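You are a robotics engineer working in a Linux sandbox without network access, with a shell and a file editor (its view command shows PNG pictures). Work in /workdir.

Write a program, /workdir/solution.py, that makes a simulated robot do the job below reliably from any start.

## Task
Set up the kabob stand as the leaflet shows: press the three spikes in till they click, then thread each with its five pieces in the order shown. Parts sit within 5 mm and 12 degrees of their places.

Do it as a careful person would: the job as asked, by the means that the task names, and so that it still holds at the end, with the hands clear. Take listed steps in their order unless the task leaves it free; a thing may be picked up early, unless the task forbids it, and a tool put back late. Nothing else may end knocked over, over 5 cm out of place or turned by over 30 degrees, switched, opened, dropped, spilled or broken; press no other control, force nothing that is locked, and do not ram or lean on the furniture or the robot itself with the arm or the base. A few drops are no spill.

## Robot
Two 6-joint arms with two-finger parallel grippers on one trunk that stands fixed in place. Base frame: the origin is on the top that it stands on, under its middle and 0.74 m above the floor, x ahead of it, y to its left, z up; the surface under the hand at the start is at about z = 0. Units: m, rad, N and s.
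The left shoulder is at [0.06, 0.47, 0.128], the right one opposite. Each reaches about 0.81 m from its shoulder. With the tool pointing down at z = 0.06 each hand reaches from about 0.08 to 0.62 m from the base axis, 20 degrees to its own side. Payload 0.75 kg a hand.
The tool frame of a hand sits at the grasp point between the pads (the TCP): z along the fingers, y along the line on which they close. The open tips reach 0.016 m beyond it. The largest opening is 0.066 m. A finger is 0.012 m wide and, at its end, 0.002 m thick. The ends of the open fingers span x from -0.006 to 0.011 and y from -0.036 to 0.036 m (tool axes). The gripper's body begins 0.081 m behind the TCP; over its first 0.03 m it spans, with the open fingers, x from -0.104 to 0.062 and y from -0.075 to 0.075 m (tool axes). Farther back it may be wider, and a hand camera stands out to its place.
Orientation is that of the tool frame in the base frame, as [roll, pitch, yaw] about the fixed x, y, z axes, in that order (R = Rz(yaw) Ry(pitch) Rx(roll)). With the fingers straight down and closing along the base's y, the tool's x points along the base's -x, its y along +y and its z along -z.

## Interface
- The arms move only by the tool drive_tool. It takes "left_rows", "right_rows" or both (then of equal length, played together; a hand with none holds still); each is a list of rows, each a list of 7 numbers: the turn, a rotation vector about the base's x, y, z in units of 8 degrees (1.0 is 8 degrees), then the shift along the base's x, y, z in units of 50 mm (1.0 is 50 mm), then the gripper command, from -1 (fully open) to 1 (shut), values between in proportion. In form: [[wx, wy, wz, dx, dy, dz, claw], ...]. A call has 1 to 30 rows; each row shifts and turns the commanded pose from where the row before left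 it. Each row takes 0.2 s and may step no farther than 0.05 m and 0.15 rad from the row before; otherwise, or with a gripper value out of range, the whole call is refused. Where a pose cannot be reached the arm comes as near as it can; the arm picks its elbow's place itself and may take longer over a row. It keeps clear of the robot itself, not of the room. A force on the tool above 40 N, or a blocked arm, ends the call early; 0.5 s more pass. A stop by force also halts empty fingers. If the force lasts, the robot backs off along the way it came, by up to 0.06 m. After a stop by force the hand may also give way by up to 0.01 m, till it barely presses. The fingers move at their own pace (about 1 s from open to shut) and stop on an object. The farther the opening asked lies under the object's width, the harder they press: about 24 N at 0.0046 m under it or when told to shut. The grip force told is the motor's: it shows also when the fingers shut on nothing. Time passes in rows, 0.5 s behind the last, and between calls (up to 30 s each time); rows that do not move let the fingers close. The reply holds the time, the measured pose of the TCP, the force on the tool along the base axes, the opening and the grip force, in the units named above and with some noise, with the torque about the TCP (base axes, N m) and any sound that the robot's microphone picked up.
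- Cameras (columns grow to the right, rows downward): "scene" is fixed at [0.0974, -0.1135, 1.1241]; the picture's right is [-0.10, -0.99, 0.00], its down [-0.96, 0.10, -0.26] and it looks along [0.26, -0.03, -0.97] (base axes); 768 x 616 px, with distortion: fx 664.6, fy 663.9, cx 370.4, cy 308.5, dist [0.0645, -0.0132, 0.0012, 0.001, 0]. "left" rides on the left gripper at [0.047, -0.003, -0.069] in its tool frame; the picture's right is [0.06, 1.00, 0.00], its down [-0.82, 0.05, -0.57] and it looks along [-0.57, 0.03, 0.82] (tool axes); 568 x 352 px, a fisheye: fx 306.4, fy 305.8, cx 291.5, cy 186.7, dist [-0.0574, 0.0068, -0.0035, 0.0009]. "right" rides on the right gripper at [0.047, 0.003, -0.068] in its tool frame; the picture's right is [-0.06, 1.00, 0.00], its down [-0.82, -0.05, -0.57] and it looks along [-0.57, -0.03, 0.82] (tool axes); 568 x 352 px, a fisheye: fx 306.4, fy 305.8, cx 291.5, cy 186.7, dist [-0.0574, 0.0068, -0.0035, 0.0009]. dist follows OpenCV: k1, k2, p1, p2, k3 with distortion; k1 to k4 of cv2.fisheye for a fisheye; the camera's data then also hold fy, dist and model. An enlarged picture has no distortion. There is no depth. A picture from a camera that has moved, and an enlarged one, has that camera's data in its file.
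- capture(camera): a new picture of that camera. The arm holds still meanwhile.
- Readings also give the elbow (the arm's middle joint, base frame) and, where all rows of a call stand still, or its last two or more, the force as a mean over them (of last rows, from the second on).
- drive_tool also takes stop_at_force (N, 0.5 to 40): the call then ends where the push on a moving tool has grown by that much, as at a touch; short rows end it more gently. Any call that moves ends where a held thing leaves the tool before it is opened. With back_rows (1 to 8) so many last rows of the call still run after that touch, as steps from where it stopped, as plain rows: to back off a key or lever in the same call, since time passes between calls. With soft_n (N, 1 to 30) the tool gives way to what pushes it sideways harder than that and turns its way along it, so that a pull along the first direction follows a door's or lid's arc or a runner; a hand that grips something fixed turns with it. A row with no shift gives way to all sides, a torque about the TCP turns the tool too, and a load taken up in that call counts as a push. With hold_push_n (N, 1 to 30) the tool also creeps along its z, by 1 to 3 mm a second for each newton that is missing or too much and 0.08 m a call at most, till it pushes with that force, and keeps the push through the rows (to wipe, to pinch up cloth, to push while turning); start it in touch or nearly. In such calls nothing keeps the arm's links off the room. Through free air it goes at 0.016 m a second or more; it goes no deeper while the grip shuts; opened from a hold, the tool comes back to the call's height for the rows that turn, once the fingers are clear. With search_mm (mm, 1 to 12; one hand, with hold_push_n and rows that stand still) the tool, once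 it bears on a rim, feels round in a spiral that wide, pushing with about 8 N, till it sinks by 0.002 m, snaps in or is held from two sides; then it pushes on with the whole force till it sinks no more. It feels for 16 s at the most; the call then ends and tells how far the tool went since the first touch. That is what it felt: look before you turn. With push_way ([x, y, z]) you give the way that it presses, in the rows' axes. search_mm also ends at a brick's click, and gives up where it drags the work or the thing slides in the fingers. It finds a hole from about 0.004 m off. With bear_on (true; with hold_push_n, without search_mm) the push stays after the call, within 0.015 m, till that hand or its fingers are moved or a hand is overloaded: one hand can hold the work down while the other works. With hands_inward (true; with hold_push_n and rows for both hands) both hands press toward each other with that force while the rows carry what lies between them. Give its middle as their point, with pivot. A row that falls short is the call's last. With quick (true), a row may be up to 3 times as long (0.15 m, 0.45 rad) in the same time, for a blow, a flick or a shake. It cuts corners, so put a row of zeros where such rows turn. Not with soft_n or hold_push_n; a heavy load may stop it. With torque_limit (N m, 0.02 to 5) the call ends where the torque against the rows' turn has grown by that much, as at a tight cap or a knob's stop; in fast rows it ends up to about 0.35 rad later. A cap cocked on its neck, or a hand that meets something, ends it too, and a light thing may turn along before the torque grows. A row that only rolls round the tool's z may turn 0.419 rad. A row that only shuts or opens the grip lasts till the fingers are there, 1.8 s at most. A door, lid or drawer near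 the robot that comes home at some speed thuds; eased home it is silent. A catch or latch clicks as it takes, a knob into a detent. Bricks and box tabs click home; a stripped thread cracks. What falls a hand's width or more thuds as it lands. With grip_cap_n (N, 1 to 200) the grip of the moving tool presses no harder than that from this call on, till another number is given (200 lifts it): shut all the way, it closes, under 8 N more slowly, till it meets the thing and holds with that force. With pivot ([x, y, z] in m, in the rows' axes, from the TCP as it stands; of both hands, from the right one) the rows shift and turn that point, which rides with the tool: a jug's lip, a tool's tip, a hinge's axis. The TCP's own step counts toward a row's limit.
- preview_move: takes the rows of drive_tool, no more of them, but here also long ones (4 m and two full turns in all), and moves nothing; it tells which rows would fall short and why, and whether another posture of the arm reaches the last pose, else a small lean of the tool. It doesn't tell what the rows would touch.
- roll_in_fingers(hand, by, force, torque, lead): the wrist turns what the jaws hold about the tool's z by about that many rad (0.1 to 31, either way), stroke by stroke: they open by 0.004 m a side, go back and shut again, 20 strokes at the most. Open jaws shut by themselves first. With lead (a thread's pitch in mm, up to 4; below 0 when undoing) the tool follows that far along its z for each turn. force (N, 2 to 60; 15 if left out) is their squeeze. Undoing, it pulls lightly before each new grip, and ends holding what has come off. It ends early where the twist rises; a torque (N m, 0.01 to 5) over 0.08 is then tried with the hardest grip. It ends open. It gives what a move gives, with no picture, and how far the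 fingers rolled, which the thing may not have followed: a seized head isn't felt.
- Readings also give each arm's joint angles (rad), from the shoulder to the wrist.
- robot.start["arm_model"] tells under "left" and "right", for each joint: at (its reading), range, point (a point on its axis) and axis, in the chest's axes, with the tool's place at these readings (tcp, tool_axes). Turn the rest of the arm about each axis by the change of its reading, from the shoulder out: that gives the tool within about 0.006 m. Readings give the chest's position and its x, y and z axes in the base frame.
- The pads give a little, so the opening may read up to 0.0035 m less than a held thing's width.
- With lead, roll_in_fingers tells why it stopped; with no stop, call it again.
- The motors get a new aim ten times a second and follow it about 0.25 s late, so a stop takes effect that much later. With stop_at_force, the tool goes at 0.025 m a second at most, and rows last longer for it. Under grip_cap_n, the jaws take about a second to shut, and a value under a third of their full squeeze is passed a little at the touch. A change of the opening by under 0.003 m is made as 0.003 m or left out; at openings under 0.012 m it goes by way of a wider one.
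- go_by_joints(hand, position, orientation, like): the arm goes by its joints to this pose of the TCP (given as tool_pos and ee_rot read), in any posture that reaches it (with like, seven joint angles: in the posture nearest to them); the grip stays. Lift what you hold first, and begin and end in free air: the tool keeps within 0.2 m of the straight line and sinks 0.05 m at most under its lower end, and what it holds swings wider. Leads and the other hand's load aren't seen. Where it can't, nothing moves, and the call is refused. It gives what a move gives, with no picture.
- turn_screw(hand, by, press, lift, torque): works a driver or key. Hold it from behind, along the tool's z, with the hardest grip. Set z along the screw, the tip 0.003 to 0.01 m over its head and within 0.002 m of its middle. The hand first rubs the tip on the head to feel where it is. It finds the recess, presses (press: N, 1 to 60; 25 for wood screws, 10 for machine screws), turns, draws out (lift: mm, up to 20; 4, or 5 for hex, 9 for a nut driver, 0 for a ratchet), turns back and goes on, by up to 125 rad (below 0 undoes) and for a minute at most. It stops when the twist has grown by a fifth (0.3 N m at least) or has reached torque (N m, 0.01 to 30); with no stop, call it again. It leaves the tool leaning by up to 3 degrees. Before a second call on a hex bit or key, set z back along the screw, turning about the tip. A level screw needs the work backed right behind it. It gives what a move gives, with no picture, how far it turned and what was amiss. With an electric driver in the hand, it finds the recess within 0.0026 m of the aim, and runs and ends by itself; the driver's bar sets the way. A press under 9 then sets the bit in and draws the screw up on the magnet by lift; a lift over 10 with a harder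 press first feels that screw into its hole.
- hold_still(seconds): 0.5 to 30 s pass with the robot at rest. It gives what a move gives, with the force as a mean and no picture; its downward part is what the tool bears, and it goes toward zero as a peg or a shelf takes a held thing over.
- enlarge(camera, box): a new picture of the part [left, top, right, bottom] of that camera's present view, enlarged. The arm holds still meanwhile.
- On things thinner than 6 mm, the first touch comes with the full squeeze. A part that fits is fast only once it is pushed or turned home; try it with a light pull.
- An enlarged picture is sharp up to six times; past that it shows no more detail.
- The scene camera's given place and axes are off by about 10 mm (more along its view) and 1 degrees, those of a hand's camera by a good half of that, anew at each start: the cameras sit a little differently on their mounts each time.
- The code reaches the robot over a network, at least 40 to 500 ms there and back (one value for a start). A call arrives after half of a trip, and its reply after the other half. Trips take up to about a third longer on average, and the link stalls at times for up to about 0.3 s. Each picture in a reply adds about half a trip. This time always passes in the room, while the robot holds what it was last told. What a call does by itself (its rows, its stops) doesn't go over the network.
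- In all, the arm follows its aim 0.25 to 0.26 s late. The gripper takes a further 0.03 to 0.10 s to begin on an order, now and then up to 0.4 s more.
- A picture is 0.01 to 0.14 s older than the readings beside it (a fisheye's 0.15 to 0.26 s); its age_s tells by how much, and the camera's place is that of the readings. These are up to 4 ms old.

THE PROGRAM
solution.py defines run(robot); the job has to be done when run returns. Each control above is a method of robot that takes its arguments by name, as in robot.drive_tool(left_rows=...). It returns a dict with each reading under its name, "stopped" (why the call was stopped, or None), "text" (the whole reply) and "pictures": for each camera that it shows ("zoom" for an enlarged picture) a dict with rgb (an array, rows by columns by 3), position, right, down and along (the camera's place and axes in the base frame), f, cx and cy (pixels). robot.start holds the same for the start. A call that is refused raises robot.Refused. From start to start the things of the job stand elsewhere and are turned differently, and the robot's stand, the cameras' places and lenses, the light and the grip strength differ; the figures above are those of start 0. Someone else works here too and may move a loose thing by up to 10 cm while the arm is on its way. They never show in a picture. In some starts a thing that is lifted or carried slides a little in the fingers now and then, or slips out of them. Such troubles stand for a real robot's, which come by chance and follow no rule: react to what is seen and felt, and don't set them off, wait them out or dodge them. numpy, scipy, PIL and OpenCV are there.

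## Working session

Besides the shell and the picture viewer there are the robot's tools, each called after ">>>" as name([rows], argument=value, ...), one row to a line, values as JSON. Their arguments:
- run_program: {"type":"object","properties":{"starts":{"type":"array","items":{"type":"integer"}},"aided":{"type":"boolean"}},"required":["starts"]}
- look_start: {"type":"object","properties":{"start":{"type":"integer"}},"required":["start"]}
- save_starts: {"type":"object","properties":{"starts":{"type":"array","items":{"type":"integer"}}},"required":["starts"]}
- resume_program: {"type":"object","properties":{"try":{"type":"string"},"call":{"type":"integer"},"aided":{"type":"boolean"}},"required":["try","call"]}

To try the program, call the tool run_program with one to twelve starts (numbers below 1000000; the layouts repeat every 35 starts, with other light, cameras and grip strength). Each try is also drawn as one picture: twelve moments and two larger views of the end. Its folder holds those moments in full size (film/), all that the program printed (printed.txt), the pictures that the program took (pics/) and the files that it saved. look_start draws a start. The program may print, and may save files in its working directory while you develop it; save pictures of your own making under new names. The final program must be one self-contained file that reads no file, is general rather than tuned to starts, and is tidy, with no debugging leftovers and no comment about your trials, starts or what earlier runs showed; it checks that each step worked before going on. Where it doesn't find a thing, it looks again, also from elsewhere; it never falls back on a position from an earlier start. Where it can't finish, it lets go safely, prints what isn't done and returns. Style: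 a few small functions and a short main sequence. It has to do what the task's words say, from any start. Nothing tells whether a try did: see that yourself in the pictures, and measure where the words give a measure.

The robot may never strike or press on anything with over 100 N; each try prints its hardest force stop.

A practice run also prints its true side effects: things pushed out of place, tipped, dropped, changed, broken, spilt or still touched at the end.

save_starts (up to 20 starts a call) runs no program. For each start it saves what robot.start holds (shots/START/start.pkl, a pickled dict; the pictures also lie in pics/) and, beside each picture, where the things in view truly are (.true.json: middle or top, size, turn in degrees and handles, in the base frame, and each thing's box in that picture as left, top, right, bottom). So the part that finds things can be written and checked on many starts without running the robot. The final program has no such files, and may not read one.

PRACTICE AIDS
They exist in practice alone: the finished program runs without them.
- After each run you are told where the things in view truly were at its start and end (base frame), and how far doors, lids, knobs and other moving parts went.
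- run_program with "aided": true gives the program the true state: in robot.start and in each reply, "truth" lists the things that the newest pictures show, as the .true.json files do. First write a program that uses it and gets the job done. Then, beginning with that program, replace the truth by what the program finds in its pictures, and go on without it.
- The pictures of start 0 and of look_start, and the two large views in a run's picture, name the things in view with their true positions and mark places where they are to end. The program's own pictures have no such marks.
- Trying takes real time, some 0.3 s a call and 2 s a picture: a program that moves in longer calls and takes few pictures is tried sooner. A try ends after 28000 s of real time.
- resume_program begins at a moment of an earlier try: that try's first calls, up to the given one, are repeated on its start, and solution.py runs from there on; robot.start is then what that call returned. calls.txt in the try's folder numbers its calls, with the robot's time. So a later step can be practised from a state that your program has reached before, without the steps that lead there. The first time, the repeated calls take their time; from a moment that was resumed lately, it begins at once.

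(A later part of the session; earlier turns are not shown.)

```bash
cd /workdir && cat src/70_job.py
```

```text
# ---------------------------------------------------------------- the job

def give_back(thing, plan):
    """After a mishap: return what the hand still holds to where it was taken, or note where it fell, and draw clear."""
    arm = plan.arm
    arm.failed.append(plan.tool)
    if holds(arm, thing.kind):
        lift(arm, TRAVEL_Z)
        return set_down(arm, thing.kind, moved(plan.tool, thing.place - at(plan.tool, arm.held[:3, 3])))
    if arm.opening == 0:
        thing.T = moved(thing.T, (arm.tool - thing.T)[:3, 3] * [1, 1, 0])
    let_go(arm, thing.kind)


def add_spike(table, index):
    for _ in range(10):
        for lost in (spike for spike in table.spikes if not spike.score):
            search_spike(table, lost)
        plan, spike, goal = plan_spike(table, index)
        if spike.seen_by is not plan.arm:
            inspect_spike(table, plan.arm, spike)
            continue
        arm, spike.seen_by = turn_to(table.arms, plan.arm), None
        dbg('SPIKE', index, goal, arm.name, np.degrees(angles_of(plan.tool)).round())
        seat = measure_seat(table, plan, spike, goal)
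        try:
            take(table, spike, plan)
            stand_spike(table, arm, spike, seat, goal == index)
        except Trouble:
            spike.score = 0
            give_back(spike, plan)
            raise
        spike.T = seat
        if goal == index:
            table.spikes.remove(spike)
            return table.stacks[index].append("spike")
    raise Trouble("no spike gets to its socket")


def choose_piece(table, index, kind, puts):
    """A closely seen piece for a spike, and the plan to take it. Pieces go to the spikes in their order across the table."""
    rank = sum(kind not in stack for stack in table.stacks[:index])
    places = sorted((p.place for p in table.pieces if p.kind == kind), key=lambda place: place[1])
    for k in sorted(range(len(places)), key=lambda k: abs(k - rank)):
        piece = min((p for p in table.pieces if p.kind == kind), key=lambda p: norm(p.place - places[k]))
        for _ in range(4):
            plan = plan_piece(table, piece, puts)
            arm = plan.arm if plan else piece.seen_by or table.nearest_arm(piece.place)
            if piece.seen_by is arm:
                break
            piece = inspect_piece(table, arm, piece)
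        if plan and piece.seen_by is plan.arm:
            return piece, plan
    raise Trouble(f"no {kind} is seen that can be taken")


def add_piece(table, index):
    layer = len(table.stacks[index]) - 1
    kind = LAYERS[index][layer]
    puts = plan_puts(table, Thing(kind, pose()), table.seat(index, layer))
    for _ in range(5):
        piece, plan = choose_piece(table, index, kind, puts)
        arm, at_spike = turn_to(table.arms, plan.arm), False
        dbg('PIECE', layer, index, kind, arm.name, np.degrees(angles_of(plan.tool)).round(), 'direct' if plan.direct else 'relay', arm.reply['t'])
        spot = None if plan.direct else plan_set_down(table, piece, plan, puts)
        try:
            take(table, piece, plan)
            at_spike = plan.direct
            if plan.direct:
                thread(table, arm, piece, index)
            else:
                set_down(arm, kind, spot)
                piece.T = spot @ arm.held
        except Trouble as trouble:
            print(trouble)
            give_back(piece, plan)
        piece.seen_by = piece.view = None
        if at_spike and is_seated(table, arm, index, kind):
            table.pieces.remove(piece)
            return table.stacks[index].append(kind)
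    raise Trouble(f"the {kind} is not on its spike")


def persist(table, step, index):
    """Do a step; after each failure look over the whole table again, from other places."""
    for shift in (0.0, 0.2, -0.1, 0.3, 0.1):
        try:
            return step(table, index)
        except Trouble as trouble:
            print(f"{trouble}; looking again")
            table.pieces = []
            note_pieces(table, look_round(table.arms, shift))
    step(table, index)


def find_pan(robot, arms, attempt):
    """Find the pan and calibrate both arms on its sockets."""
    turn_to(arms, None)
    views = look_round(arms, 0.1 * attempt) if attempt % 2 else [scene_view(robot)]
    row, _ = find_row(views, np.array([0.4, 0, SOCKET_Z]), 0.45, socket_score, SOCKET_GAP, 0.004)
    near, far = sorted(arms, key=lambda arm: abs(arm.shoulder[1] - row[1, 1]))
    first = calibrate(turn_to(arms, near), row_pose(row), [0.015, 0.015, 0.03])
    second = calibrate(turn_to(arms, far), first, [0.001, 0.001, 0.003])
    near.offset[:2], far.offset[:2] = (second - first)[:2] / 2, (first - second)[:2] / 2
    return (first + second) / 2


def explore(robot, arms):
    """Learn where everything is."""
    for attempt in range(4):
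        try:
            table = Table(arms, find_pan(robot, arms, attempt))
            views = look_round(arms, 0.1 * attempt)
            note_fixtures(table, views)
            note_pieces(table, views)
            table.spots = bare_spots(views)
            return table
        except Trouble as trouble:
            print(f"{trouble}; looking again")
    raise Trouble("the pan and the spikes were not found")


def build(table):
    rack = np.mean([spike.place for spike in table.spikes], 0)
    for index in np.argsort(-norm(socket_row(table.pan) - rack, axis=1)):
        persist(table, add_spike, index)
    for _, index in product(OUTER, range(3)):
        persist(table, add_piece, index)
```

```bash
cd /workdir && cat src/60_steps.py
```

```text
# ---------------------------------------------------------------- looking closely

def righted(T, slack):
    """The same lie with the axis pointing up, and just upright if it is within the slack (rad) of that."""
    T = T @ pose(R=turn([np.pi * (T[2, 2] < 0), 0, 0]))
    return pose(T[:3, 3], turn(bearing(T[:3, 0]) * UP)) if T[2, 2] > np.cos(slack) else T


def refit_spike(arm, view, T):
    """The pose of a spike at the fingers. Once gripped, it can only slide along its shaft and swing between the pads."""
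    if arm.opening:
        return find_spike(view, T, 0.01)
    swings = [hinge(arm.tool[:3, 3], angle * arm.tool[:3, 1]) for angle in (0, -0.15, 0.15)]
    return fit_spike([view], [swing @ T @ pose(slide * UP) for swing in swings for slide in np.arange(-0.05, 0.03, 0.005)])


def refit(arm, view, kind, T):
    """The pose, near the expected one, of a thing at the fingers. Shade hides colours there, so edges alone count."""
    if kind == "spike":
        return refit_spike(arm, view, T)
    H, shut, ball = inv(arm.tool) @ T, arm.opening == 0, kind in BALLS
    view = copy(view).unhide() if shut else copy(view)
    view.T, squash = inv(arm.tool) @ view.T, np.diag([1, SQUASH if shut and kind == "meatball" else 1, 1])

    def search(shifts, rolls, pitches, askew):
        spread = [0.004, 0.002 if shut else 0.004, 0.004] + ([0.01] * 3 if ball else [askew, 0.12, askew])
        return [fit(lambda P: piece_edges(view, kind, P, squash), nudged(H, np.array(x)), spread, (0.004, 0.002, 0.001))
                for x in product(shifts, [0], shifts, rolls, [0] if ball else pitches, [0])]

    def merit(found):
        return found[1] - 0.3 * norm(turn_between(H, found[0])) - 20 * norm((H - found[0])[:3, 3])

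    found = search([0], [0], [0], 0.02)
    if found[0][1] < 0.9:
        found += search((0, -0.007, 0.007), [0], (0, -0.35, 0.35), 0.02)
    if max(found, key=merit)[1] < 0.8 and not ball:
        found += search((0, -0.007, 0.007), (0, -0.3, 0.3), (0, -0.35, 0.35), 0.15)
    P, agreement = max(found, key=merit)
    return arm.tool @ (follow_hole(view, kind, P, squash) if ball else P), agreement


def follow_hole(view, kind, H, squash):
    """A ball's outline does not tell its lie: turn it, chiefly about the line between the pads, to where its hole shows."""
    turns, between_pads = lattice((0.4, 1.6, 0), 0.04), np.eye(3)[1]
    attitudes = np.array([turn(vector) @ H[:3, :3] for vector in turns[:, :2] @ [np.cross(between_pads, H[:3, 2]), between_pads]])
    darkness = hole_darkness(view, kind, H[:3, 3], attitudes, squash) - 0.2 * norm(turns, axis=1)
    return pose(H[:3, 3], attitudes[darkness.argmax()]) if darkness.max() > 0.25 else H


def inspect_piece(table, arm, piece):
    """Look at a piece from nearby, from several sides unless it plainly stands upright; gives it anew, with its lie."""
    turn_to(table.arms, arm).opening = OPEN
    kind, near, seen, views = piece.kind, piece.place, None, []
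    for swing, back in ((0, 0.11), (0.4, 0.22), (-0.4, 0.22)):
        arm.face(near, swing, back)
        note_pieces(table, [arm.look(near, 0.14)], 0.2)
        piece = min((p for p in table.pieces if p.kind == kind), key=lambda p: norm(p.place - near) - 0.05 * p.score)
        if norm(piece.place - near) > 0.15:
            continue
        if norm(piece.place - near) > 0.03:
            near, views = piece.place, []
            arm.face(near, swing, back)
        views = views[-1:] + [table.hide_others(arm.look(piece.place, 0.055))]
        T, agreement = pose_of_piece(views, kind, piece.place)
        turned, darkness = turn_to_hole(views[-1], kind, T) if kind in BALLS else (T, 1)
        dbg('  inspect', arm.name, kind, len(views), T[:3, 3].round(3), turned[:3, 2].round(2), round(agreement, 2), round(darkness, 2))
        if agreement > 0.6:
            seen, near, piece.axis_known = piece, T[:3, 3], darkness > 0.25
            piece.T = righted(turned if piece.axis_known else T, 0.25 if kind in BALLS else 0.12)
            sunk = min(piece.cloud[:, 2].min(), 0)
            piece.T[:3, 3] = views[-1].on_level(views[-1].pixels(near), near[2] - sunk)
            piece.score, piece.seen_by, piece.view = 4.0, arm, views[-1]
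            if piece.axis_known and (piece.T[2, 2] > 0.999 and agreement > 0.75 or len(views) > 1):
                break
    if seen not in table.pieces:
        raise Trouble(f"a {kind} is not where it was seen")
    seen.score = 1.0
    seen.view.hide(seen.cloud)
    return seen


def inspect_spike(table, arm, spike):
    """Look at a spike from nearby, from several sides unless it plainly stands upright; true if it is there."""
    turn_to(table.arms, arm).opening = OPEN
    views = []
    for swing in (0, 0.35, -0.35):
        arm.face(spike.place, swing, 0.22)
        views.append(arm.look(at(spike.T, np.outer([0, 0.1], UP)), 0.04))
        T, agreement = find_spike(views[-1], spike.T, 0.02)
        dbg('  inspect spike', arm.name, (T[:3, 3] - spike.place).round(4), T[:3, 2].round(3), round(agreement, 2))
        if agreement > 0.6 and T[2, 2] > 0.99:
            T = righted(T, 0.15)
            break
    else:
        T, agreement = fit_spike(views, [spike.T, T], (0.008, 0.1))
        dbg('  from three sides', T[:3, 3].round(3), T[:3, 2].round(3), round(agreement, 2))
    spike.score = agreement * (agreement > 0.5)
    if spike.score:
        spike.T, spike.seen_by = T, arm
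    return spike.score > 0


def search_spike(table, spike):
    """Find a spike that has slipped from the hand: it may stand or lean in a hole, or lie on the table."""
    arm, last, views = turn_to(table.arms, table.nearest_arm(spike.place)), spike.T, []
    arm.opening = OPEN
    for swing in (0, 0.4, -0.4):
        arm.face(spike.place, swing, 0.16)
        views.append(table.hide_others(arm.look(spike.place, 0.2)))
    leans = np.r_[[np.zeros(3)], circle(0.15, 0, 6), circle(0.33, 0, 12)]
    guesses = [pose(hole + 0.035 * norm(lean) * UP, turn(lean)) for hole in table.free_holes(spike) for lean in leans]
    guesses += [T for view in views for T in lying_spikes(view)]
    found = sorted((fit_spike(views, [T], (0.008, 0.1)) for T in guesses), key=lambda f: norm((f[0] - last)[:2, 3]) - f[1])
    for _ in range(4):
        spike.T = found[0][0]
        dbg('  guess', spike.place.round(3), spike.T[:3, 2].round(2), round(found[0][1], 2))
        if inspect_spike(table, arm, spike):
            return
        found = [f for f in found if norm(f[0][:3, 3] - spike.place) > 0.02]
    spike.T = last
    raise Trouble("a spike is lost")


def holds(arm, kind):
    """Whether the fingers are shut as far apart as that kind of thing is wide."""
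    sizes = 2 * (BODY[kind].max(0) if kind in BODY else np.array([SHAFT_R]))
    return arm.opening == 0 and 0.5 * sizes.min() < arm.width < sizes.max() + 0.0015


def see_in_hand(arm, kind, also=()):
    """Measure where a thing sits in the hand; gives the picture, which also takes in some other points."""
    points = np.outer([-0.04, 0.1], UP) if kind == "spike" else CLOUD[kind][:60:3]
    view = arm.look([*at(arm.tool @ arm.held, points), *also], 0.022)
    T, agreement = refit(arm, view, kind, arm.tool @ arm.held)
    dbg('  in hand', ((inv(arm.tool) @ T - arm.held)[:3, 3] * 1000).round(1), np.degrees(turn_between(arm.held, inv(arm.tool) @ T)).round(1), round(agreement, 2), arm.width)
    if not holds(arm, kind) or agreement < 0.4 and kind != "spike":
        raise Trouble(f"the {kind} has left its place in the hand")
    if agreement > (0.5 if kind == "spike" else 0.4):
        arm.held = inv(arm.tool) @ T
    view.hide(at(T, CLOUD[kind]))
    return view


def is_seated(table, arm, index, kind):
    """Whether a piece of this kind is seen to lie on top of a spike's stack."""
    seat = table.seat(index, len(table.stacks[index]) - 1)
    for swing in (0, 0.3, -0.3):
        arm.face(seat[:3, 3], swing, 0.2)
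        starts = [moved(seat, d) for d in np.r_[np.eye(3), -np.eye(3)] * 0.003]
        T, agreement = best_fit([arm.look(seat[:3, 3], 0.04)], kind, starts, (0.004, 0.1))
        dbg('  seated', ((T - seat)[:3, 3] * 1000).round(1), np.degrees(turn_between(seat, T)).round(1), round(agreement, 2))
        if agreement > 0.55 and norm((T - seat)[:3, 3]) < 0.01:
            return True
    return False


# ---------------------------------------------------------------- handling

GRIP = {"spike": 200.0, "meatball": 3.5, "zucchini": 6.0, "onion": 6.0, "tomato": 5.0, "paneer": 5.0}
PRESS_LIMIT = 34.0


def come_over(arm, kind, T, height):
    """Come from above to a height over a pose; a spike's length is passed on the way."""
    arm.travel(moved(T, UP * (SPIKE_LENGTH + 0.01 if kind == "spike" else 0.06)), 0.005)
    if not arm.lower(moved(T, UP * height), 0.04):
        raise Trouble(f"the {arm.name} hand's way down is blocked")


def lift(arm, top):
    """Draw the hand straight up to a height, gently at first; friction would make it start off toward the shoulder."""
    T, step, outward = arm.tool, 0.015, 0.0035 * level(arm.polar(arm.tool)[0])
    for _ in range(12):
        if arm.tool[2, 3] > top - 0.015:
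            return
        arm.drive([moved(T, outward + UP * (min(arm.tool[2, 3] + step, top) - T[2, 3]))], 0.02)
        step, outward = min(2 * step, 0.05), 0


def close_on(arm, kind):
    """Shut the fingers. One that rubs on something stops short of a piece; the hand then eases upward."""
    arm.grip(0, GRIP[kind])
    top = arm.tool[2, 3] + 0.006
    for _ in range(8 * (kind in BODY)):
        if arm.width > 2 * BODY[kind].max() and arm.tool[2, 3] < top:
            dbg('  ease', arm.width, arm.force)
            arm.drive([moved(arm.tool, 0.005 * UP)], rest=4)
    if not holds(arm, kind):
        raise Trouble(f"the fingers did not close on the {kind}")


def take(table, thing, plan):
    """Grip a thing, lift it and see how it sits in the hand."""
    arm, kind = plan.arm, thing.kind
    arm.opening = opening_for(kind)
    come_over(arm, kind, plan.tool, 0.025 if kind == "spike" else 0.04)
    T, agreement = refit(arm, arm.look(thing.cloud[::5], 0.02), kind, thing.T)
    shift = T[:3, 3] - thing.place
    dbg('  pregrasp', (shift * 1000).round(1), round(agreement, 2))
    if agreement < 0.5 or norm(shift) > 0.015:
        raise Trouble(f"the {kind} has moved")
    G, thing.T = moved(plan.tool, shift), moved(plan.frame if plan.direct else thing.T, shift)
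    arm.settle(moved(G, UP * (arm.tool - G)[2, 3]), 0.0015)
    if not arm.lower(G, 0.013) and arm.tool[2, 3] > G[2, 3] + 0.004:
        table.fixtures = np.r_[table.fixtures, at(arm.tool, FINGER_TIP + np.outer([-1, 1], [0, arm.opening / 2 + 0.002, 0]))]
        raise Trouble(f"the fingers met something beside the {kind}")
    close_on(arm, kind)
    dbg('  grip', ((arm.tool - G)[:3, 3] * 1000).round(1), arm.width, arm.reply[arm.name + '_grip_force'])
    arm.held = inv(arm.tool) @ thing.T
    arm.held[1, 3] = 0
    lift(arm, G[2, 3] + 0.065)
    see_in_hand(arm, kind)


def let_go(arm, kind):
    """Open the hand and draw it clear."""
    arm.grip(opening_for(kind))
    lift(arm, TRAVEL_Z - 0.02)


def plug_in(arm, T):
    """Lower the held spike into a hole, feeling for the hole if the foot lands on its rim."""
    arm.settle(moved(T, 0.034 * UP), 0.001)
    if not arm.lower(moved(T, 0.004 * UP), 0.005) and (arm.tool - T)[2, 3] > 0.012:
        arm.drive([], rest=5, hold_push_n=8, search_mm=7, push_way=[0, 0, -1])
        dbg('  searched', ((arm.tool - T)[:3, 3] * 1000).round(1), arm.reply['stopped'])
        arm.unload()
    return (arm.tool - T)[2, 3] < 0.012


def set_down(arm, kind, T):
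    come_over(arm, kind, T, 0.035)
    if kind == "spike" and (T @ arm.held)[2, 2] > 0.7:
        plug_in(arm, T)
    else:
        arm.lower(T, 0.012)
    let_go(arm, kind)


def measure_seat(table, plan, spike, index):
    """Look at a socket with the empty hand, in the posture in which that is to bring the spike; gives the spike's seat."""
    arm, seat, socket = plan.arm, table.seat(index, -1), socket_row(table.pan)[index]
    put = plan_put(table, arm, spike, headings("spike", seat), inv(plan.frame) @ plan.tool)
    if norm((spike.place - socket)[:2]) < 0.012:
        return moved(seat, (spike.place - socket) * [1, 1, 0])
    if not put:
        raise Trouble("there is no room at a socket")
    arm.opening = opening_for("spike")
    come_over(arm, "spike", put[1], 0.008)
    view, starts = arm.look(socket, 0.04), socket + lattice((0.02, 0.02, 0), 0.005)
    lift(arm, TRAVEL_Z - 0.02)
    for image in (view.not_blue, view.edgy):  # glare may bleach the pan's blue
        found, agreement = fit_socket(view, starts, image)
        dbg('  socket', ((found - socket) * 1000).round(1), round(agreement, 2))
        if agreement > 0.75:
            table.pan[:2] += 0.5 * (found - socket)[:2]
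            return moved(seat, found - socket)
    arm.failed.append(put[1])
    raise Trouble("a socket is not where it was seen")


def press_home(arm):
    """Press the held spike down, giving way to what pushes the hand sideways, then take the push back; true if it clicked."""
    start, sent = arm.tool, np.zeros(6)
    for _ in range(40):
        step = np.r_[arm.force * [2e-4, 2e-4, 0] - 0.004 * UP, turn_between(arm.tool, start)]
        if arm.drive([nudged(arm.tool, step)], 0.005, rest=1):
            arm.unload()
            return arm.clicked
        sent += step
        if arm.clicked or arm.force[2] > PRESS_LIMIT:
            break
    dbg('  pressed', arm.clicked, arm.force, arm.tool[:3, 3].round(4))
    arm.drive([nudged(arm.tool, np.r_[(arm.tool - start)[:3, 3], turn_between(start, arm.tool)] - sent)], 0.01, rest=1)
    return arm.clicked


def stand_spike(table, arm, spike, seat, for_good):
    """Stand the held spike in a socket and, if it is to stay, press it home; each further go comes from another side."""
    for _ in range(5):
        put = plan_put(table, arm, spike, headings("spike", seat), inv(arm.held))
        if not put:
            break
        come_over(arm, "spike", put[1], 0.06)
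        see_in_hand(arm, "spike")
        arm.clicked = False
        if plug_in(arm, put[2] @ inv(arm.held)) and (not for_good or press_home(arm)):
            return let_go(arm, "spike")
        arm.failed.append(put[1])
        lift(arm, put[1][2, 3] + 0.08)
        see_in_hand(arm, "spike")
    raise Trouble("the spike does not get into its socket")


def aim_at_tip(arm, kind, over, spike):
    """Measure the held piece and, from two places, the spike's tip; gives the tip's offset."""
    tip, views = at(spike, SPIKE_LENGTH * UP), []
    arm.travel(max((over @ inv(arm.held) @ pose([0, aside, 0]) for aside in (-0.035, 0.035)), key=arm.leeway), 0.006)
    for _ in range(2):
        views.append(see_in_hand(arm, kind, [tip - 0.045 * UP]))
        arm.settle(over @ inv(arm.held), 0.002)
    shift, agreement = fit_tip(views, spike)
    dbg('  tip', (shift * 1000).round(1), round(agreement, 2))
    if agreement < 0.6:
        raise Trouble("the spike is not where it was")
    return shift


def enters(arm, kind, over):
    """Lower the held piece over the tip; true if it got there without being pushed about in the fingers."""
    before = arm.held
    arm.settle(over, 0.0008)
    lowered = arm.lower(moved(over, -0.024 * UP), 0.013) and arm.lower(moved(over, -0.055 * UP), 0.008)
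    see_in_hand(arm, kind)
    return lowered and norm((arm.held - before)[:3, 3]) < 0.004 and norm(turn_between(before, arm.held)) < 0.45


def thread(table, arm, piece, index):
    """Bring the held piece down over a spike and let it go there."""
    kind, spike = piece.kind, table.seat(index, -1)
    seats = headings(kind, table.seat(index, len(table.stacks[index]) - 1))
    for _ in range(1 if kind == "paneer" else 3):  # a cube that the tip has rolled over looks as before
        put = plan_put(table, arm, piece, seats, inv(arm.held))
        if not put:
            break
        bottom = put[1] @ arm.held
        over = pose(at(spike, (SPIKE_LENGTH + half_height(kind) + 0.033) * UP), bottom[:3, :3])
        shift = aim_at_tip(arm, kind, over, spike)
        over, bottom = moved(over, shift) @ inv(arm.held), moved(bottom, shift) @ inv(arm.held)
        dbg('  thread', arm.name, np.degrees(angles_of(over)).round(), 'drop', round((bottom @ arm.held - put[2])[2, 3] - shift[2], 3))
        if enters(arm, kind, over):
            others, opening = table.obstacles(piece) + shift, opening_for(kind)
            rest = next(z for z in np.arange(0, 0.2, 0.005) if z > 0.06 or room(arm, moved(bottom, z * UP), opening, others) > 0.002)
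            arm.lower(moved(bottom, rest * UP), 0.025)
            table.pan[:2] += 0.3 * shift[:2]
            return let_go(arm, kind)
        arm.failed.append(put[1])
        lift(arm, over[2, 3])
    raise Trouble(f"the {kind} does not go onto its spike")
```

```bash
cd /workdir && cat src/50_table.py src/55_plan.py src/25_spike.py
```

```text
# ---------------------------------------------------------------- what stands where

OUTER, MIDDLE = ("zucchini", "meatball", "onion", "paneer", "tomato"), ("onion", "paneer", "tomato", "zucchini", "meatball")
LAYERS = (OUTER, MIDDLE, OUTER)  # per spike from the bottom up, as on the leaflet
CLOUD = {kind: np.r_[body[::3], body[::6] * [0.5, 0.5, 1], body[:96:3] * [1, 1, 0]] for kind, body in BODY.items()}
CLOUD["paneer"] = lattice(2 * BODY["paneer"][-1], 0.01)
CLOUD["spike"] = np.concatenate([circle(COLLAR_R, 0, 12)] + [circle(SHAFT_R, z, 4) for z in np.linspace(0, SPIKE_LENGTH, 19)])
# per view: direction inward from the shoulder, distance from it, lean of the hand
SURVEY_VIEWS = [(0.1, 0.2, -0.25), (1.1, 0.22, -0.25), (1.3, 0.28, 0.1), (1.1, 0.42, 0.35), (0.55, 0.42, 0.35),
                (0.7, 0.28, 0.1), (0, 0.28, 0.1), (0, 0.42, 0.35)]


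class Thing:
    """A piece or a spike at its pose, with how clearly it was seen."""

    def __init__(self, kind, T, score=1.0):
        self.kind, self.T, self.score = kind, T, score
        self.seen_by, self.view, self.axis_known = None, None, True

    @property
    def place(self):
        return self.T[:3, 3]

    @property
    def cloud(self):
        return at(self.T, CLOUD[self.kind])


class Table:
    """The pan with what is on it, the loose things, and the fixtures that the hands keep clear of."""

    def __init__(self, arms, pan):
        self.arms, self.pan, self.leaflet, self.rack = arms, pan, None, None
        self.stacks, self.pieces, self.spikes, self.spots = [[], [], []], [], [], []
        posts = [(np.zeros(3), 0.03, 0.4), (np.zeros(3), 0.06, 0.03)]
        posts += [(arm.shoulder * [1, 1, 0], *size) for arm in arms for size in ((0.105, 0.03), (0.075, 0.18))]
        self.fixtures = np.concatenate([foot + circle(radius, z, 32) for foot, radius, height in posts
                                        for z in np.arange(height, 0, -0.02)])

    def seat(self, index, layer):
        """Where the piece of this layer belongs; layer -1 is the spike."""
        heights = [2 * half_height(kind) for kind in LAYERS[index][:layer + 1]]
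        z = SEATED_Z + sum(heights) - sum(heights[-1:]) / 2
        return pose(socket_row(self.pan)[index] + (z - SOCKET_Z) * UP, turn(self.pan[2] * UP))

    def stack(self, index):
        return [Thing(kind, self.seat(index, k - 1)) for k, kind in enumerate(self.stacks[index])]

    def nearest_arm(self, place):
        return min(self.arms, key=lambda arm: norm(arm.shoulder - place))

    def free_holes(self, spike):
        """The holes of rack and pan in which no other spike stands."""
        holes = [*self.rack, *(self.seat(index, -1)[:3, 3] for index in range(3) if not self.stacks[index])]
        return [hole for hole in holes if all(norm(hole - other.place) > 0.03 for other in self.spikes if other is not spike)]

    def obstacles(self, but=None):
        rim = lattice((*PAN_SIZE[:2], 0), 0.008)
        rim = rim[(abs(rim[:, :2]) > np.array(PAN_SIZE[:2]) / 2 - 0.01).any(1)]
        pan = [at(pose([*self.pan[:2], PAN_SIZE[2]], turn(self.pan[2] * UP)), rim)]
        pan += [socket + circle(0.013, 0, 12) for socket in socket_row(self.pan)]
        things = self.pieces + self.spikes + [thing for index in range(3) for thing in self.stack(index)]
        return np.concatenate([self.fixtures] + pan + [thing.cloud for thing in things if thing is not but])

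    def hide_others(self, view):
        """Mask the pieces that are threaded and those that are printed on the leaflet."""
        view.hide(self.leaflet)
        for index in range(3):
            for thing in self.stack(index)[1:]:
                view.hide(thing.cloud)
        return view


def look_round(arms, shift=0.0):
    """Pictures of the whole table from both hands."""
    views = []
    for arm in arms:
        turn_to(arms, arm).grip(OPEN)
        for inward, radius, lean in SURVEY_VIEWS:
            way = -(inward + shift) * np.sign(arm.shoulder[1])
            arm.travel(arm.from_polar([way, radius + 0.1 * shift, 0.29, 0, lean, 0]))
            views.append(arm.enlarge([74, 0, 494, 190]))
    return views


def spot_pieces(view, kind, half):
    """Pieces of a kind in a picture, each as (agreement, pose)."""
    yaws = (0, 0.5, 1) if kind == "paneer" else (0,)
    found = [best_fit([view], kind, [pose(place, turn(UP * yaw)) for yaw in yaws], (0.009, 0.2))
             for place in blobs(view, kind, view.target, half)]
    return [(agreement, pose(view.on_level(view.pixels(T[:3, 3]), half_height(kind) + 0.006), T[:3, :3]))
            for T, agreement in found]


def note_pieces(table, views, half=0.42):
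    """Update the loose pieces: of each kind the clearest, as many as are not threaded yet."""
    found = [Thing(kind, T, agreement) for view in map(table.hide_others, views) for kind in BODY
             for agreement, T in spot_pieces(view, kind, half) if agreement > 0.3]
    for piece in table.pieces:
        if any(view.shows(piece.cloud).all() and norm(piece.place - view.target) < half for view in views):
            piece.score *= 0.3
    found, table.pieces = found + table.pieces, []
    for piece in sorted(found, key=lambda p: -p.score):
        known = [p.kind for p in table.pieces] + sum(table.stacks, [])
        if known.count(piece.kind) < 3 and all(norm((piece.place - p.place)[:2]) > 0.03 for p in table.pieces):
            table.pieces.append(piece)


def note_fixtures(table, views):
    """Find the leaflet, the rack and its spikes."""
    face = lattice((*LEAFLET_SIZE, 0), 0.014) + [0, LEAFLET_SIZE[1] / 2, 0]
    leaflet = leaflet_points(find_leaflet(views, table.pan), face[:, 0], face[:, 1])
    table.leaflet = leaflet.mean(0) + 0.92 * (leaflet - leaflet.mean(0))
    row, score = find_row(views, np.array([0.15, table.pan[1], RACK_Z]), 0.55, collar_score, RACK_GAP, 0.004)
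    if score < 0.15:
        raise Trouble("the rack with the spikes is not seen")
    rack = at(pose(row.mean(0) - 0.003 * UP, turn(row_pose(row)[2] * UP)), lattice((0.21, 0.05, 0), 0.01))
    table.fixtures = np.r_[table.fixtures, leaflet, leaflet[::3] + [0.08, 0, 0], rack]
    table.rack, table.spikes = row, [Thing("spike", pose(place)) for place in row]


def bare_spots(views):
    """Places between the two arms where the worktop itself shows."""
    spots = lattice((0.3, 0.48, 0), 0.03) + [0.27, 0, 0]
    discs = spots[:, None] + np.r_[circle(0.015, 0, 8), circle(0.035, 0, 16)]
    offs = []
    for view in views:
        off = (sample(colours(view.rgb), view.pixels(discs)) - wood_colour(view.rgb)) * [1, 1, 0.15]
        offs.append(np.where(view.shows(discs), norm(off, axis=2), 1))
    return spots[np.min(offs, 0).max(1) < 0.09]


# ---------------------------------------------------------------- choosing poses that touch nothing

# one half of the hand as boxes in tool axes (x, y, z from; x, y, z to); a finger's y counts from its pad
FINGER_BOXES = np.array([[-0.007, 0, 0, 0.007, 0.008, 0.016], [-0.011, 0, -0.02, 0.011, 0.017, 0],
                         [-0.018, 0, -0.05, 0.018, 0.032, -0.02], [-0.022, 0, -0.081, 0.022, 0.045, -0.05]])
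BODY_BOXES = np.array([[-0.04, 0, -0.16, 0.022, 0.075, -0.081], [-0.104, 0, -0.16, -0.02, 0.022, -0.104],
                       [0.02, 0, -0.11, 0.062, 0.015, -0.062], [-0.035, 0, -0.24, 0.035, 0.04, -0.16]])
BODY_CORNERS = np.array([corner for box in BODY_BOXES for corner in product(box[::3], (-box[4], box[4]), box[2::3])])
FINGER_TIP = np.array([0.006, 0, FINGER_END])
Plan = namedtuple("Plan", "cost arm tool frame direct")
MARGIN, LOW_CLUTTER, SIDE_WALL, LAST_RESORT = 0.003, 0.022, 0.615, 8


def opening_for(kind):
    return 0.024 if kind == "spike" else 2 * BODY[kind][:, 0].max() + 0.013


def hold_of(kind, lean, height=0.006):
    """The tool's pose in the frame of a thing that it holds; the finger tips stay above a piece's underside."""
    R = attitude(0, lean)
    if kind == "spike":
        return pose([0.003, 0, height] - R @ FINGER_TIP, R)
    T = pose(R @ [0, 0, -0.006], R)
    return moved(T, UP * max(0.003 - half_height(kind) - at(T, FINGER_TIP * [np.sign(lean), 1, 1])[2], 0))


def room(arm, T, opening, points):
    """The least gap, up to 15 mm, between the hand and forearm at a pose and anything else."""
    boxes = np.r_[FINGER_BOXES + np.tile([0, opening / 2, 0], 2), BODY_BOXES]
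    X = at(inv(T), points)
    X[:, 1] = abs(X[:, 1])
    X = X[(X[:, 1] < 0.095) & (abs(X[:, 0] + 0.02) < 0.1) & (X[:, 2] < 0.035)][:, None]
    hand = norm(np.maximum(np.maximum(boxes[:, :3] - X, X - boxes[:, 3:]), 0), axis=2).min(initial=0.015)
    elbow, wrist = arm.forearm(T)
    tall = points[points[:, 2] > 0.1] - wrist
    along = np.clip(tall @ (elbow - wrist) / LINK ** 2, 0, 0.7)
    forearm = norm(tall - np.outer(along, elbow - wrist), axis=1).min(initial=1) - 0.04
    corners = at(T, BODY_CORNERS)
    wall = max(SIDE_WALL, abs(T[1, 3]) + 0.12) - abs(corners[:, 1]).max()
    return min(hand, forearm, wall, corners[:, 2].min() - 0.004)


def ranked(arm, options, opening, points, top):
    """Of (cost, pose, ...) options, the best first, those to which the hand can come straight down from a height."""
    rated = []
    for cost, T, *rest in options:
        summit = moved(T, UP * max(top - T[2, 3], 0.06))
        leeway = min(arm.leeway(T), arm.leeway(summit)) + (0.006 if arm.opening == 0 else 0)
        gap = room(arm, T, opening, points) if leeway > 0 else 0
        if gap > MARGIN:
            cost += 0.004 / gap + 0.004 / (leeway + 0.004) + 0.2 * arm.polar(T)[3] ** 2
            cost += 0.004 / max(at(T, BODY_CORNERS)[:, 2].min() - LOW_CLUTTER, 0.004 / LAST_RESORT)
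            cost += 2 * sum(norm((T - F)[:3, 3]) < 0.02 and norm(turn_between(T, F)) < 0.3 for F in arm.failed)
            rated.append((cost, T, summit, *rest))
    for cost, T, summit, *rest in sorted(rated, key=lambda r: r[0]):
        way = [moved(T, UP * z) for z in np.arange(0.015, summit[2, 3] - T[2, 3], 0.02)]
        if all(room(arm, P, opening, points) > MARGIN for P in way + arm.swing(summit, arm.above(summit))):
            yield cost, T, *rest


def best(arm, options, opening, points, top=0.0):
    return next(ranked(arm, options, opening, points, top), None)


def headings(kind, frame):
    """A thing's frame turned about its axis in all ways that look the same."""
    count = 4 if kind == "paneer" else 36
    return [frame @ pose(R=turn(UP * 2 * np.pi * k / count)) for k in range(count)]


def unevenness(view, G, opening, z):
    """How much the colour varies where the fingers come down: a rim or an edge may be there."""
    patch = lattice((0.024, 0.024, 0), 0.004) + [0, opening / 2 + 0.008, 0.008]
    spots = np.array([at(G, patch * [1, side, 1]) * [1, 1, 0] + z * UP for side in (1, -1)])
    seen = view.shows(spots)
    return sum(norm(hue[ok][:, :2].std(0)) if ok.sum() > 9 else 0.1 for hue, ok in zip(sample(view.hue, view.pixels(spots)), seen))


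def grasps(thing, frame, hold):
    """Options (cost, tool pose, the frame turned to suit) for taking a thing from above."""
    opening, floor = opening_for(thing.kind), thing.cloud[:, 2].min()
    tips = lattice((0.012, opening + 0.004, 0), 1) + FINGER_END * UP
    for way in (frame, frame @ pose(R=turn([np.pi, 0, 0])))[:1 if thing.kind == "spike" else 2]:
        for P in headings(thing.kind, way):
            G = P @ hold
            if G[2, 2] < -0.5 and abs(G[2, 1]) < 0.35:
                cost = 3 * abs(G[2, 1]) + (8 * unevenness(thing.view, G, opening, floor + 0.004) if thing.view else 0)
                yield cost, moved(G, UP * max(floor + 0.003 - at(G, tips)[:, 2].min(), 0)), P


def plan_take(table, arm, thing, frame, hold):
    top = thing.place[2] + SPIKE_LENGTH + 0.03 if thing.kind == "spike" else 0
    return best(arm, grasps(thing, frame, hold), opening_for(thing.kind), table.obstacles(thing), top)


def plan_put(table, arm, thing, seats, hold):
    """The best (cost, tool pose, seat) at which to let a thing go; a piece may slide the last bit."""
    drops = (0,) if thing.kind == "spike" else (0.002, 0.01, 0.018, 0.028, 0.04)
    options = [(40 * drop, moved(P @ hold, drop * UP), P) for P in seats for drop in drops]
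    return best(arm, options, opening_for(thing.kind), table.obstacles(thing), SEATED_Z + SPIKE_LENGTH + (0.03 if thing.kind == "spike" else 0.055))


def plan_puts(table, thing, seat):
    """All (cost, arm, hold) with which a thing could be brought home to its seat."""
    spike, found = thing.kind == "spike", []
    for arm, lean in product(table.arms, (0.72, 0.8, 0.9, 1.0) if spike else (0.35, 0.44, 0.52, 0.6, 0.7, 0.82, 0.96)):
        put = plan_put(table, arm, thing, headings(thing.kind, seat), hold_of(thing.kind, lean, 0.002))
        for height in ((0.007, 0.02) if spike else (0,)) if put else ():
            found.append((put[0] + 20 * height + abs(lean - (0.8 if spike else 0.48)), arm, hold_of(thing.kind, lean, height)))
    return sorted(found, key=lambda f: f[0])


def plan_direct(table, thing, puts):
    """The best plan for taking a thing so that it can go straight to its seat."""
    plans = []
    for cost, arm, hold in puts:
        take = plan_take(table, arm, thing, thing.T, hold) if all(cost + 0.5 < plan.cost for plan in plans) else None
        if take:
            plans.append(Plan(cost + take[0], arm, *take[1:], True))
    return min(plans, key=lambda plan: plan.cost, default=None)


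def resting_frame(piece):
    """The frame whose z stays up when a piece is set down elsewhere."""
    if piece.T[2, 2] < 0.7 and piece.kind in BALLS:
        return pose(piece.place)
    ways = [piece.T @ pose(R=turn(level(a * np.pi / 2) * np.pi / 2)) for a in range(4 * (piece.kind == "paneer"))]
    return max(ways + [piece.T], key=lambda T: T[2, 2])


def plan_set_down(table, piece, plan, puts):
    """A tool pose that sets a piece, taken by this plan, on the worktop such that one of the puts can follow."""
    arm, points, options, H = plan.arm, table.obstacles(piece), [], inv(plan.tool) @ piece.T
    for spot in table.spots:
        gap = norm((points - spot)[:, :2], axis=1).min()
        for angle in np.arange(-1.2, 1.3, 0.4) + bearing(spot - arm.shoulder) if gap > 0.04 else ():
            T = pose(spot, turn(angle * UP)) @ inv(plan.frame) @ plan.tool
            options.append((0.05 / gap + 3 * abs(spot[1] - table.pan[1]), moved(T, -UP * at(T @ H, CLOUD[piece.kind])[:, 2].min())))
    for _, T in islice(ranked(arm, options, opening_for(piece.kind), points, 0), 40):
        onward = piece.axis_known and plan_direct(table, Thing(piece.kind, T @ H), puts)
        if not piece.axis_known or onward and onward.cost < LAST_RESORT:
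            return T
    return None


def plan_relay(table, piece, puts):
    """The best plan for taking a piece to a better place on the worktop."""
    takes = [(arm, lean, plan_take(table, arm, piece, resting_frame(piece), hold_of(piece.kind, lean)))
             for arm in table.arms for lean in (0.2, 0.35, 0.52, 0.7, 0.8, 0.9, 0.0, -0.25, -0.5)]
    plans = sorted([Plan(take[0] + 0.5 * abs(lean - 0.25), arm, *take[1:], False) for arm, lean, take in takes if take],
                   key=lambda plan: plan.cost)
    return next((plan for plan in plans if plan_set_down(table, piece, plan, puts) is not None), None)


def plan_piece(table, piece, puts):
    direct = plan_direct(table, piece, puts) if piece.axis_known else None
    if direct and direct.cost < LAST_RESORT:
        return direct
    relay = plan_relay(table, piece, puts)
    return relay if relay and (not direct or relay.cost + 3 < direct.cost) else direct


def plan_spike(table, index):
    """(plan, spike, socket): straight to the socket if an arm reaches both, else to a free one on the way."""
    sockets = socket_row(table.pan)
    standing = [[spike for spike in table.spikes if norm((spike.place - socket)[:2]) < 0.02] for socket in sockets]
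    for goal in sorted(range(3), key=lambda k: abs(k - index)):
        if goal == index or not table.stacks[goal] and not standing[goal]:
            puts = plan_puts(table, table.spikes[0], table.seat(goal, -1))
            plans = [(plan_direct(table, spike, puts), spike, goal) for spike in standing[goal] or table.spikes]
            if any(plan for plan, _, _ in plans):
                return min((p for p in plans if p[0]), key=lambda p: p[0].cost - 5 * (p[1] in sum(standing, [])))
    raise Trouble("no arm can bring a spike to the pan")


def round_edges(view, T, profile, count):
    """Points on the two flanks of a turned part with this (z, radius) profile, and their normals."""
    side = unit(np.cross(UP, at(inv(T), view.T[:3, 3])))
    z = np.linspace(profile[0][0], profile[-1][0], count)
    radius = np.interp(z, *np.transpose(profile))
    points, normals = [], []
    for way in (side, -side):
        flank = np.outer(z, UP) + np.outer(radius, way)
        q = view.pixels(at(T, flank))
        normal = unit(np.gradient(q, axis=0)) @ [[0, -1], [1, 0]]
        points.append(flank)
        normals.append(normal * np.sign((normal * (view.pixels(at(T, flank + 0.001 * way)) - q)).sum()))
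    return np.concatenate(points), np.concatenate(normals)


def tip_edges(view, T, start=SPIKE_LENGTH - 0.045):
    """A spike's frame lies on top of its collar."""
    shaft = [(start, SHAFT_R), (SPIKE_LENGTH - 0.012, SHAFT_R)]
    point = [(SPIKE_LENGTH - 0.009, 0.75 * SHAFT_R), (SPIKE_LENGTH - 0.002, 0.2 * SHAFT_R)]
    return [(view, view.hue, 0.12, *round_edges(view, T, *part)) for part in ((shaft, 30), (point, 6))]


def spike_edges(view, T):
    collars = circle(COLLAR_R), np.r_[circle(COLLAR_R), circle(COLLAR_R, -0.003)]
    return [(view, view.hue, 0.12, *outline(view, T, collar, 40)) for collar in collars] + tip_edges(view, T, 0.008)


def fit_spike(views, starts, spread=(0.005, 0.04)):
    """The best pose of a spike from these starts, and its agreement with the pictures."""
    return max((fit(lambda T: sum((spike_edges(view, T) for view in views), []), start, np.repeat(spread, 3),
                    (0.7 * spread[0], 0.002, 0.001)) for start in starts), key=lambda found: found[1])


def find_spike(view, T, search):
    """The pose of a spike that lies within some distance of T, and the agreement."""
    return fit_spike([view], [moved(T, view.T[:3, :3] @ shift) for shift in lattice((2 * search, 2 * search, 0), 0.005)])


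def bars(view):
    """The middle and direction of the clearest long, narrow things that lie on the table."""
    found = []
    for angle in np.arange(0, np.pi, 0.04):
        points = view.target + at(pose(0.015 * UP, turn(angle * UP)), grid(np.zeros(3), 0.24, 0.0015))
        image = cv2.blur(sample(view.hue, view.pixels(points)), (1, 7))
        edge = np.minimum(norm(np.roll(image, 1, 1) - np.roll(image, -1, 1), axis=2), 0.3) * view.shows(points)
        flanks = [np.roll(edge, k, 1) for k in (-2, 2, -6, 6)]
        score = cv2.blur(np.minimum(*flanks[:2]) - np.maximum(*flanks[2:]), (1, 85))
        found.append((score.max(), points.reshape(-1, 3)[score.argmax()], angle))
    peaks = [bar for k, bar in enumerate(found) if bar[0] >= max(found[k - 1][0], found[(k + 1) % len(found)][0])]
    return [bar[1:] for bar in sorted(peaks, key=lambda bar: -bar[0])[:5]]


def lying_spikes(view):
    """Poses in which a spike may lie in a picture, at several depths."""
    for middle, angle in bars(view):
        ways = [pose(middle, turn(level(angle + np.pi / 2) * way * np.pi / 2)) for way in (1, -1)]
        T, _ = fit_spike([view], [way @ pose(-along * UP) for way in ways for along in np.arange(0.04, 0.12, 0.005)])
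        yield from (moved(T, depth * unit(T[:3, 3] - view.T[:3, 3])) for depth in np.arange(-0.021, 0.015, 0.007))


def fit_tip(views, T):
    """How far a standing spike's tip lies from where it was expected, and the agreement."""
    found, agreement = max((fit(lambda T: sum((tip_edges(view, T) for view in views), []), moved(T, shift),
                                [0.005, 0.005, 0.003] + [0.002] * 3, (0.003, 0.002, 0.001))
                            for shift in lattice((0.02, 0.02, 0), 0.004)), key=lambda found: found[1])
    return at(found, SPIKE_LENGTH * UP) - at(T, SPIKE_LENGTH * UP), agreement
```

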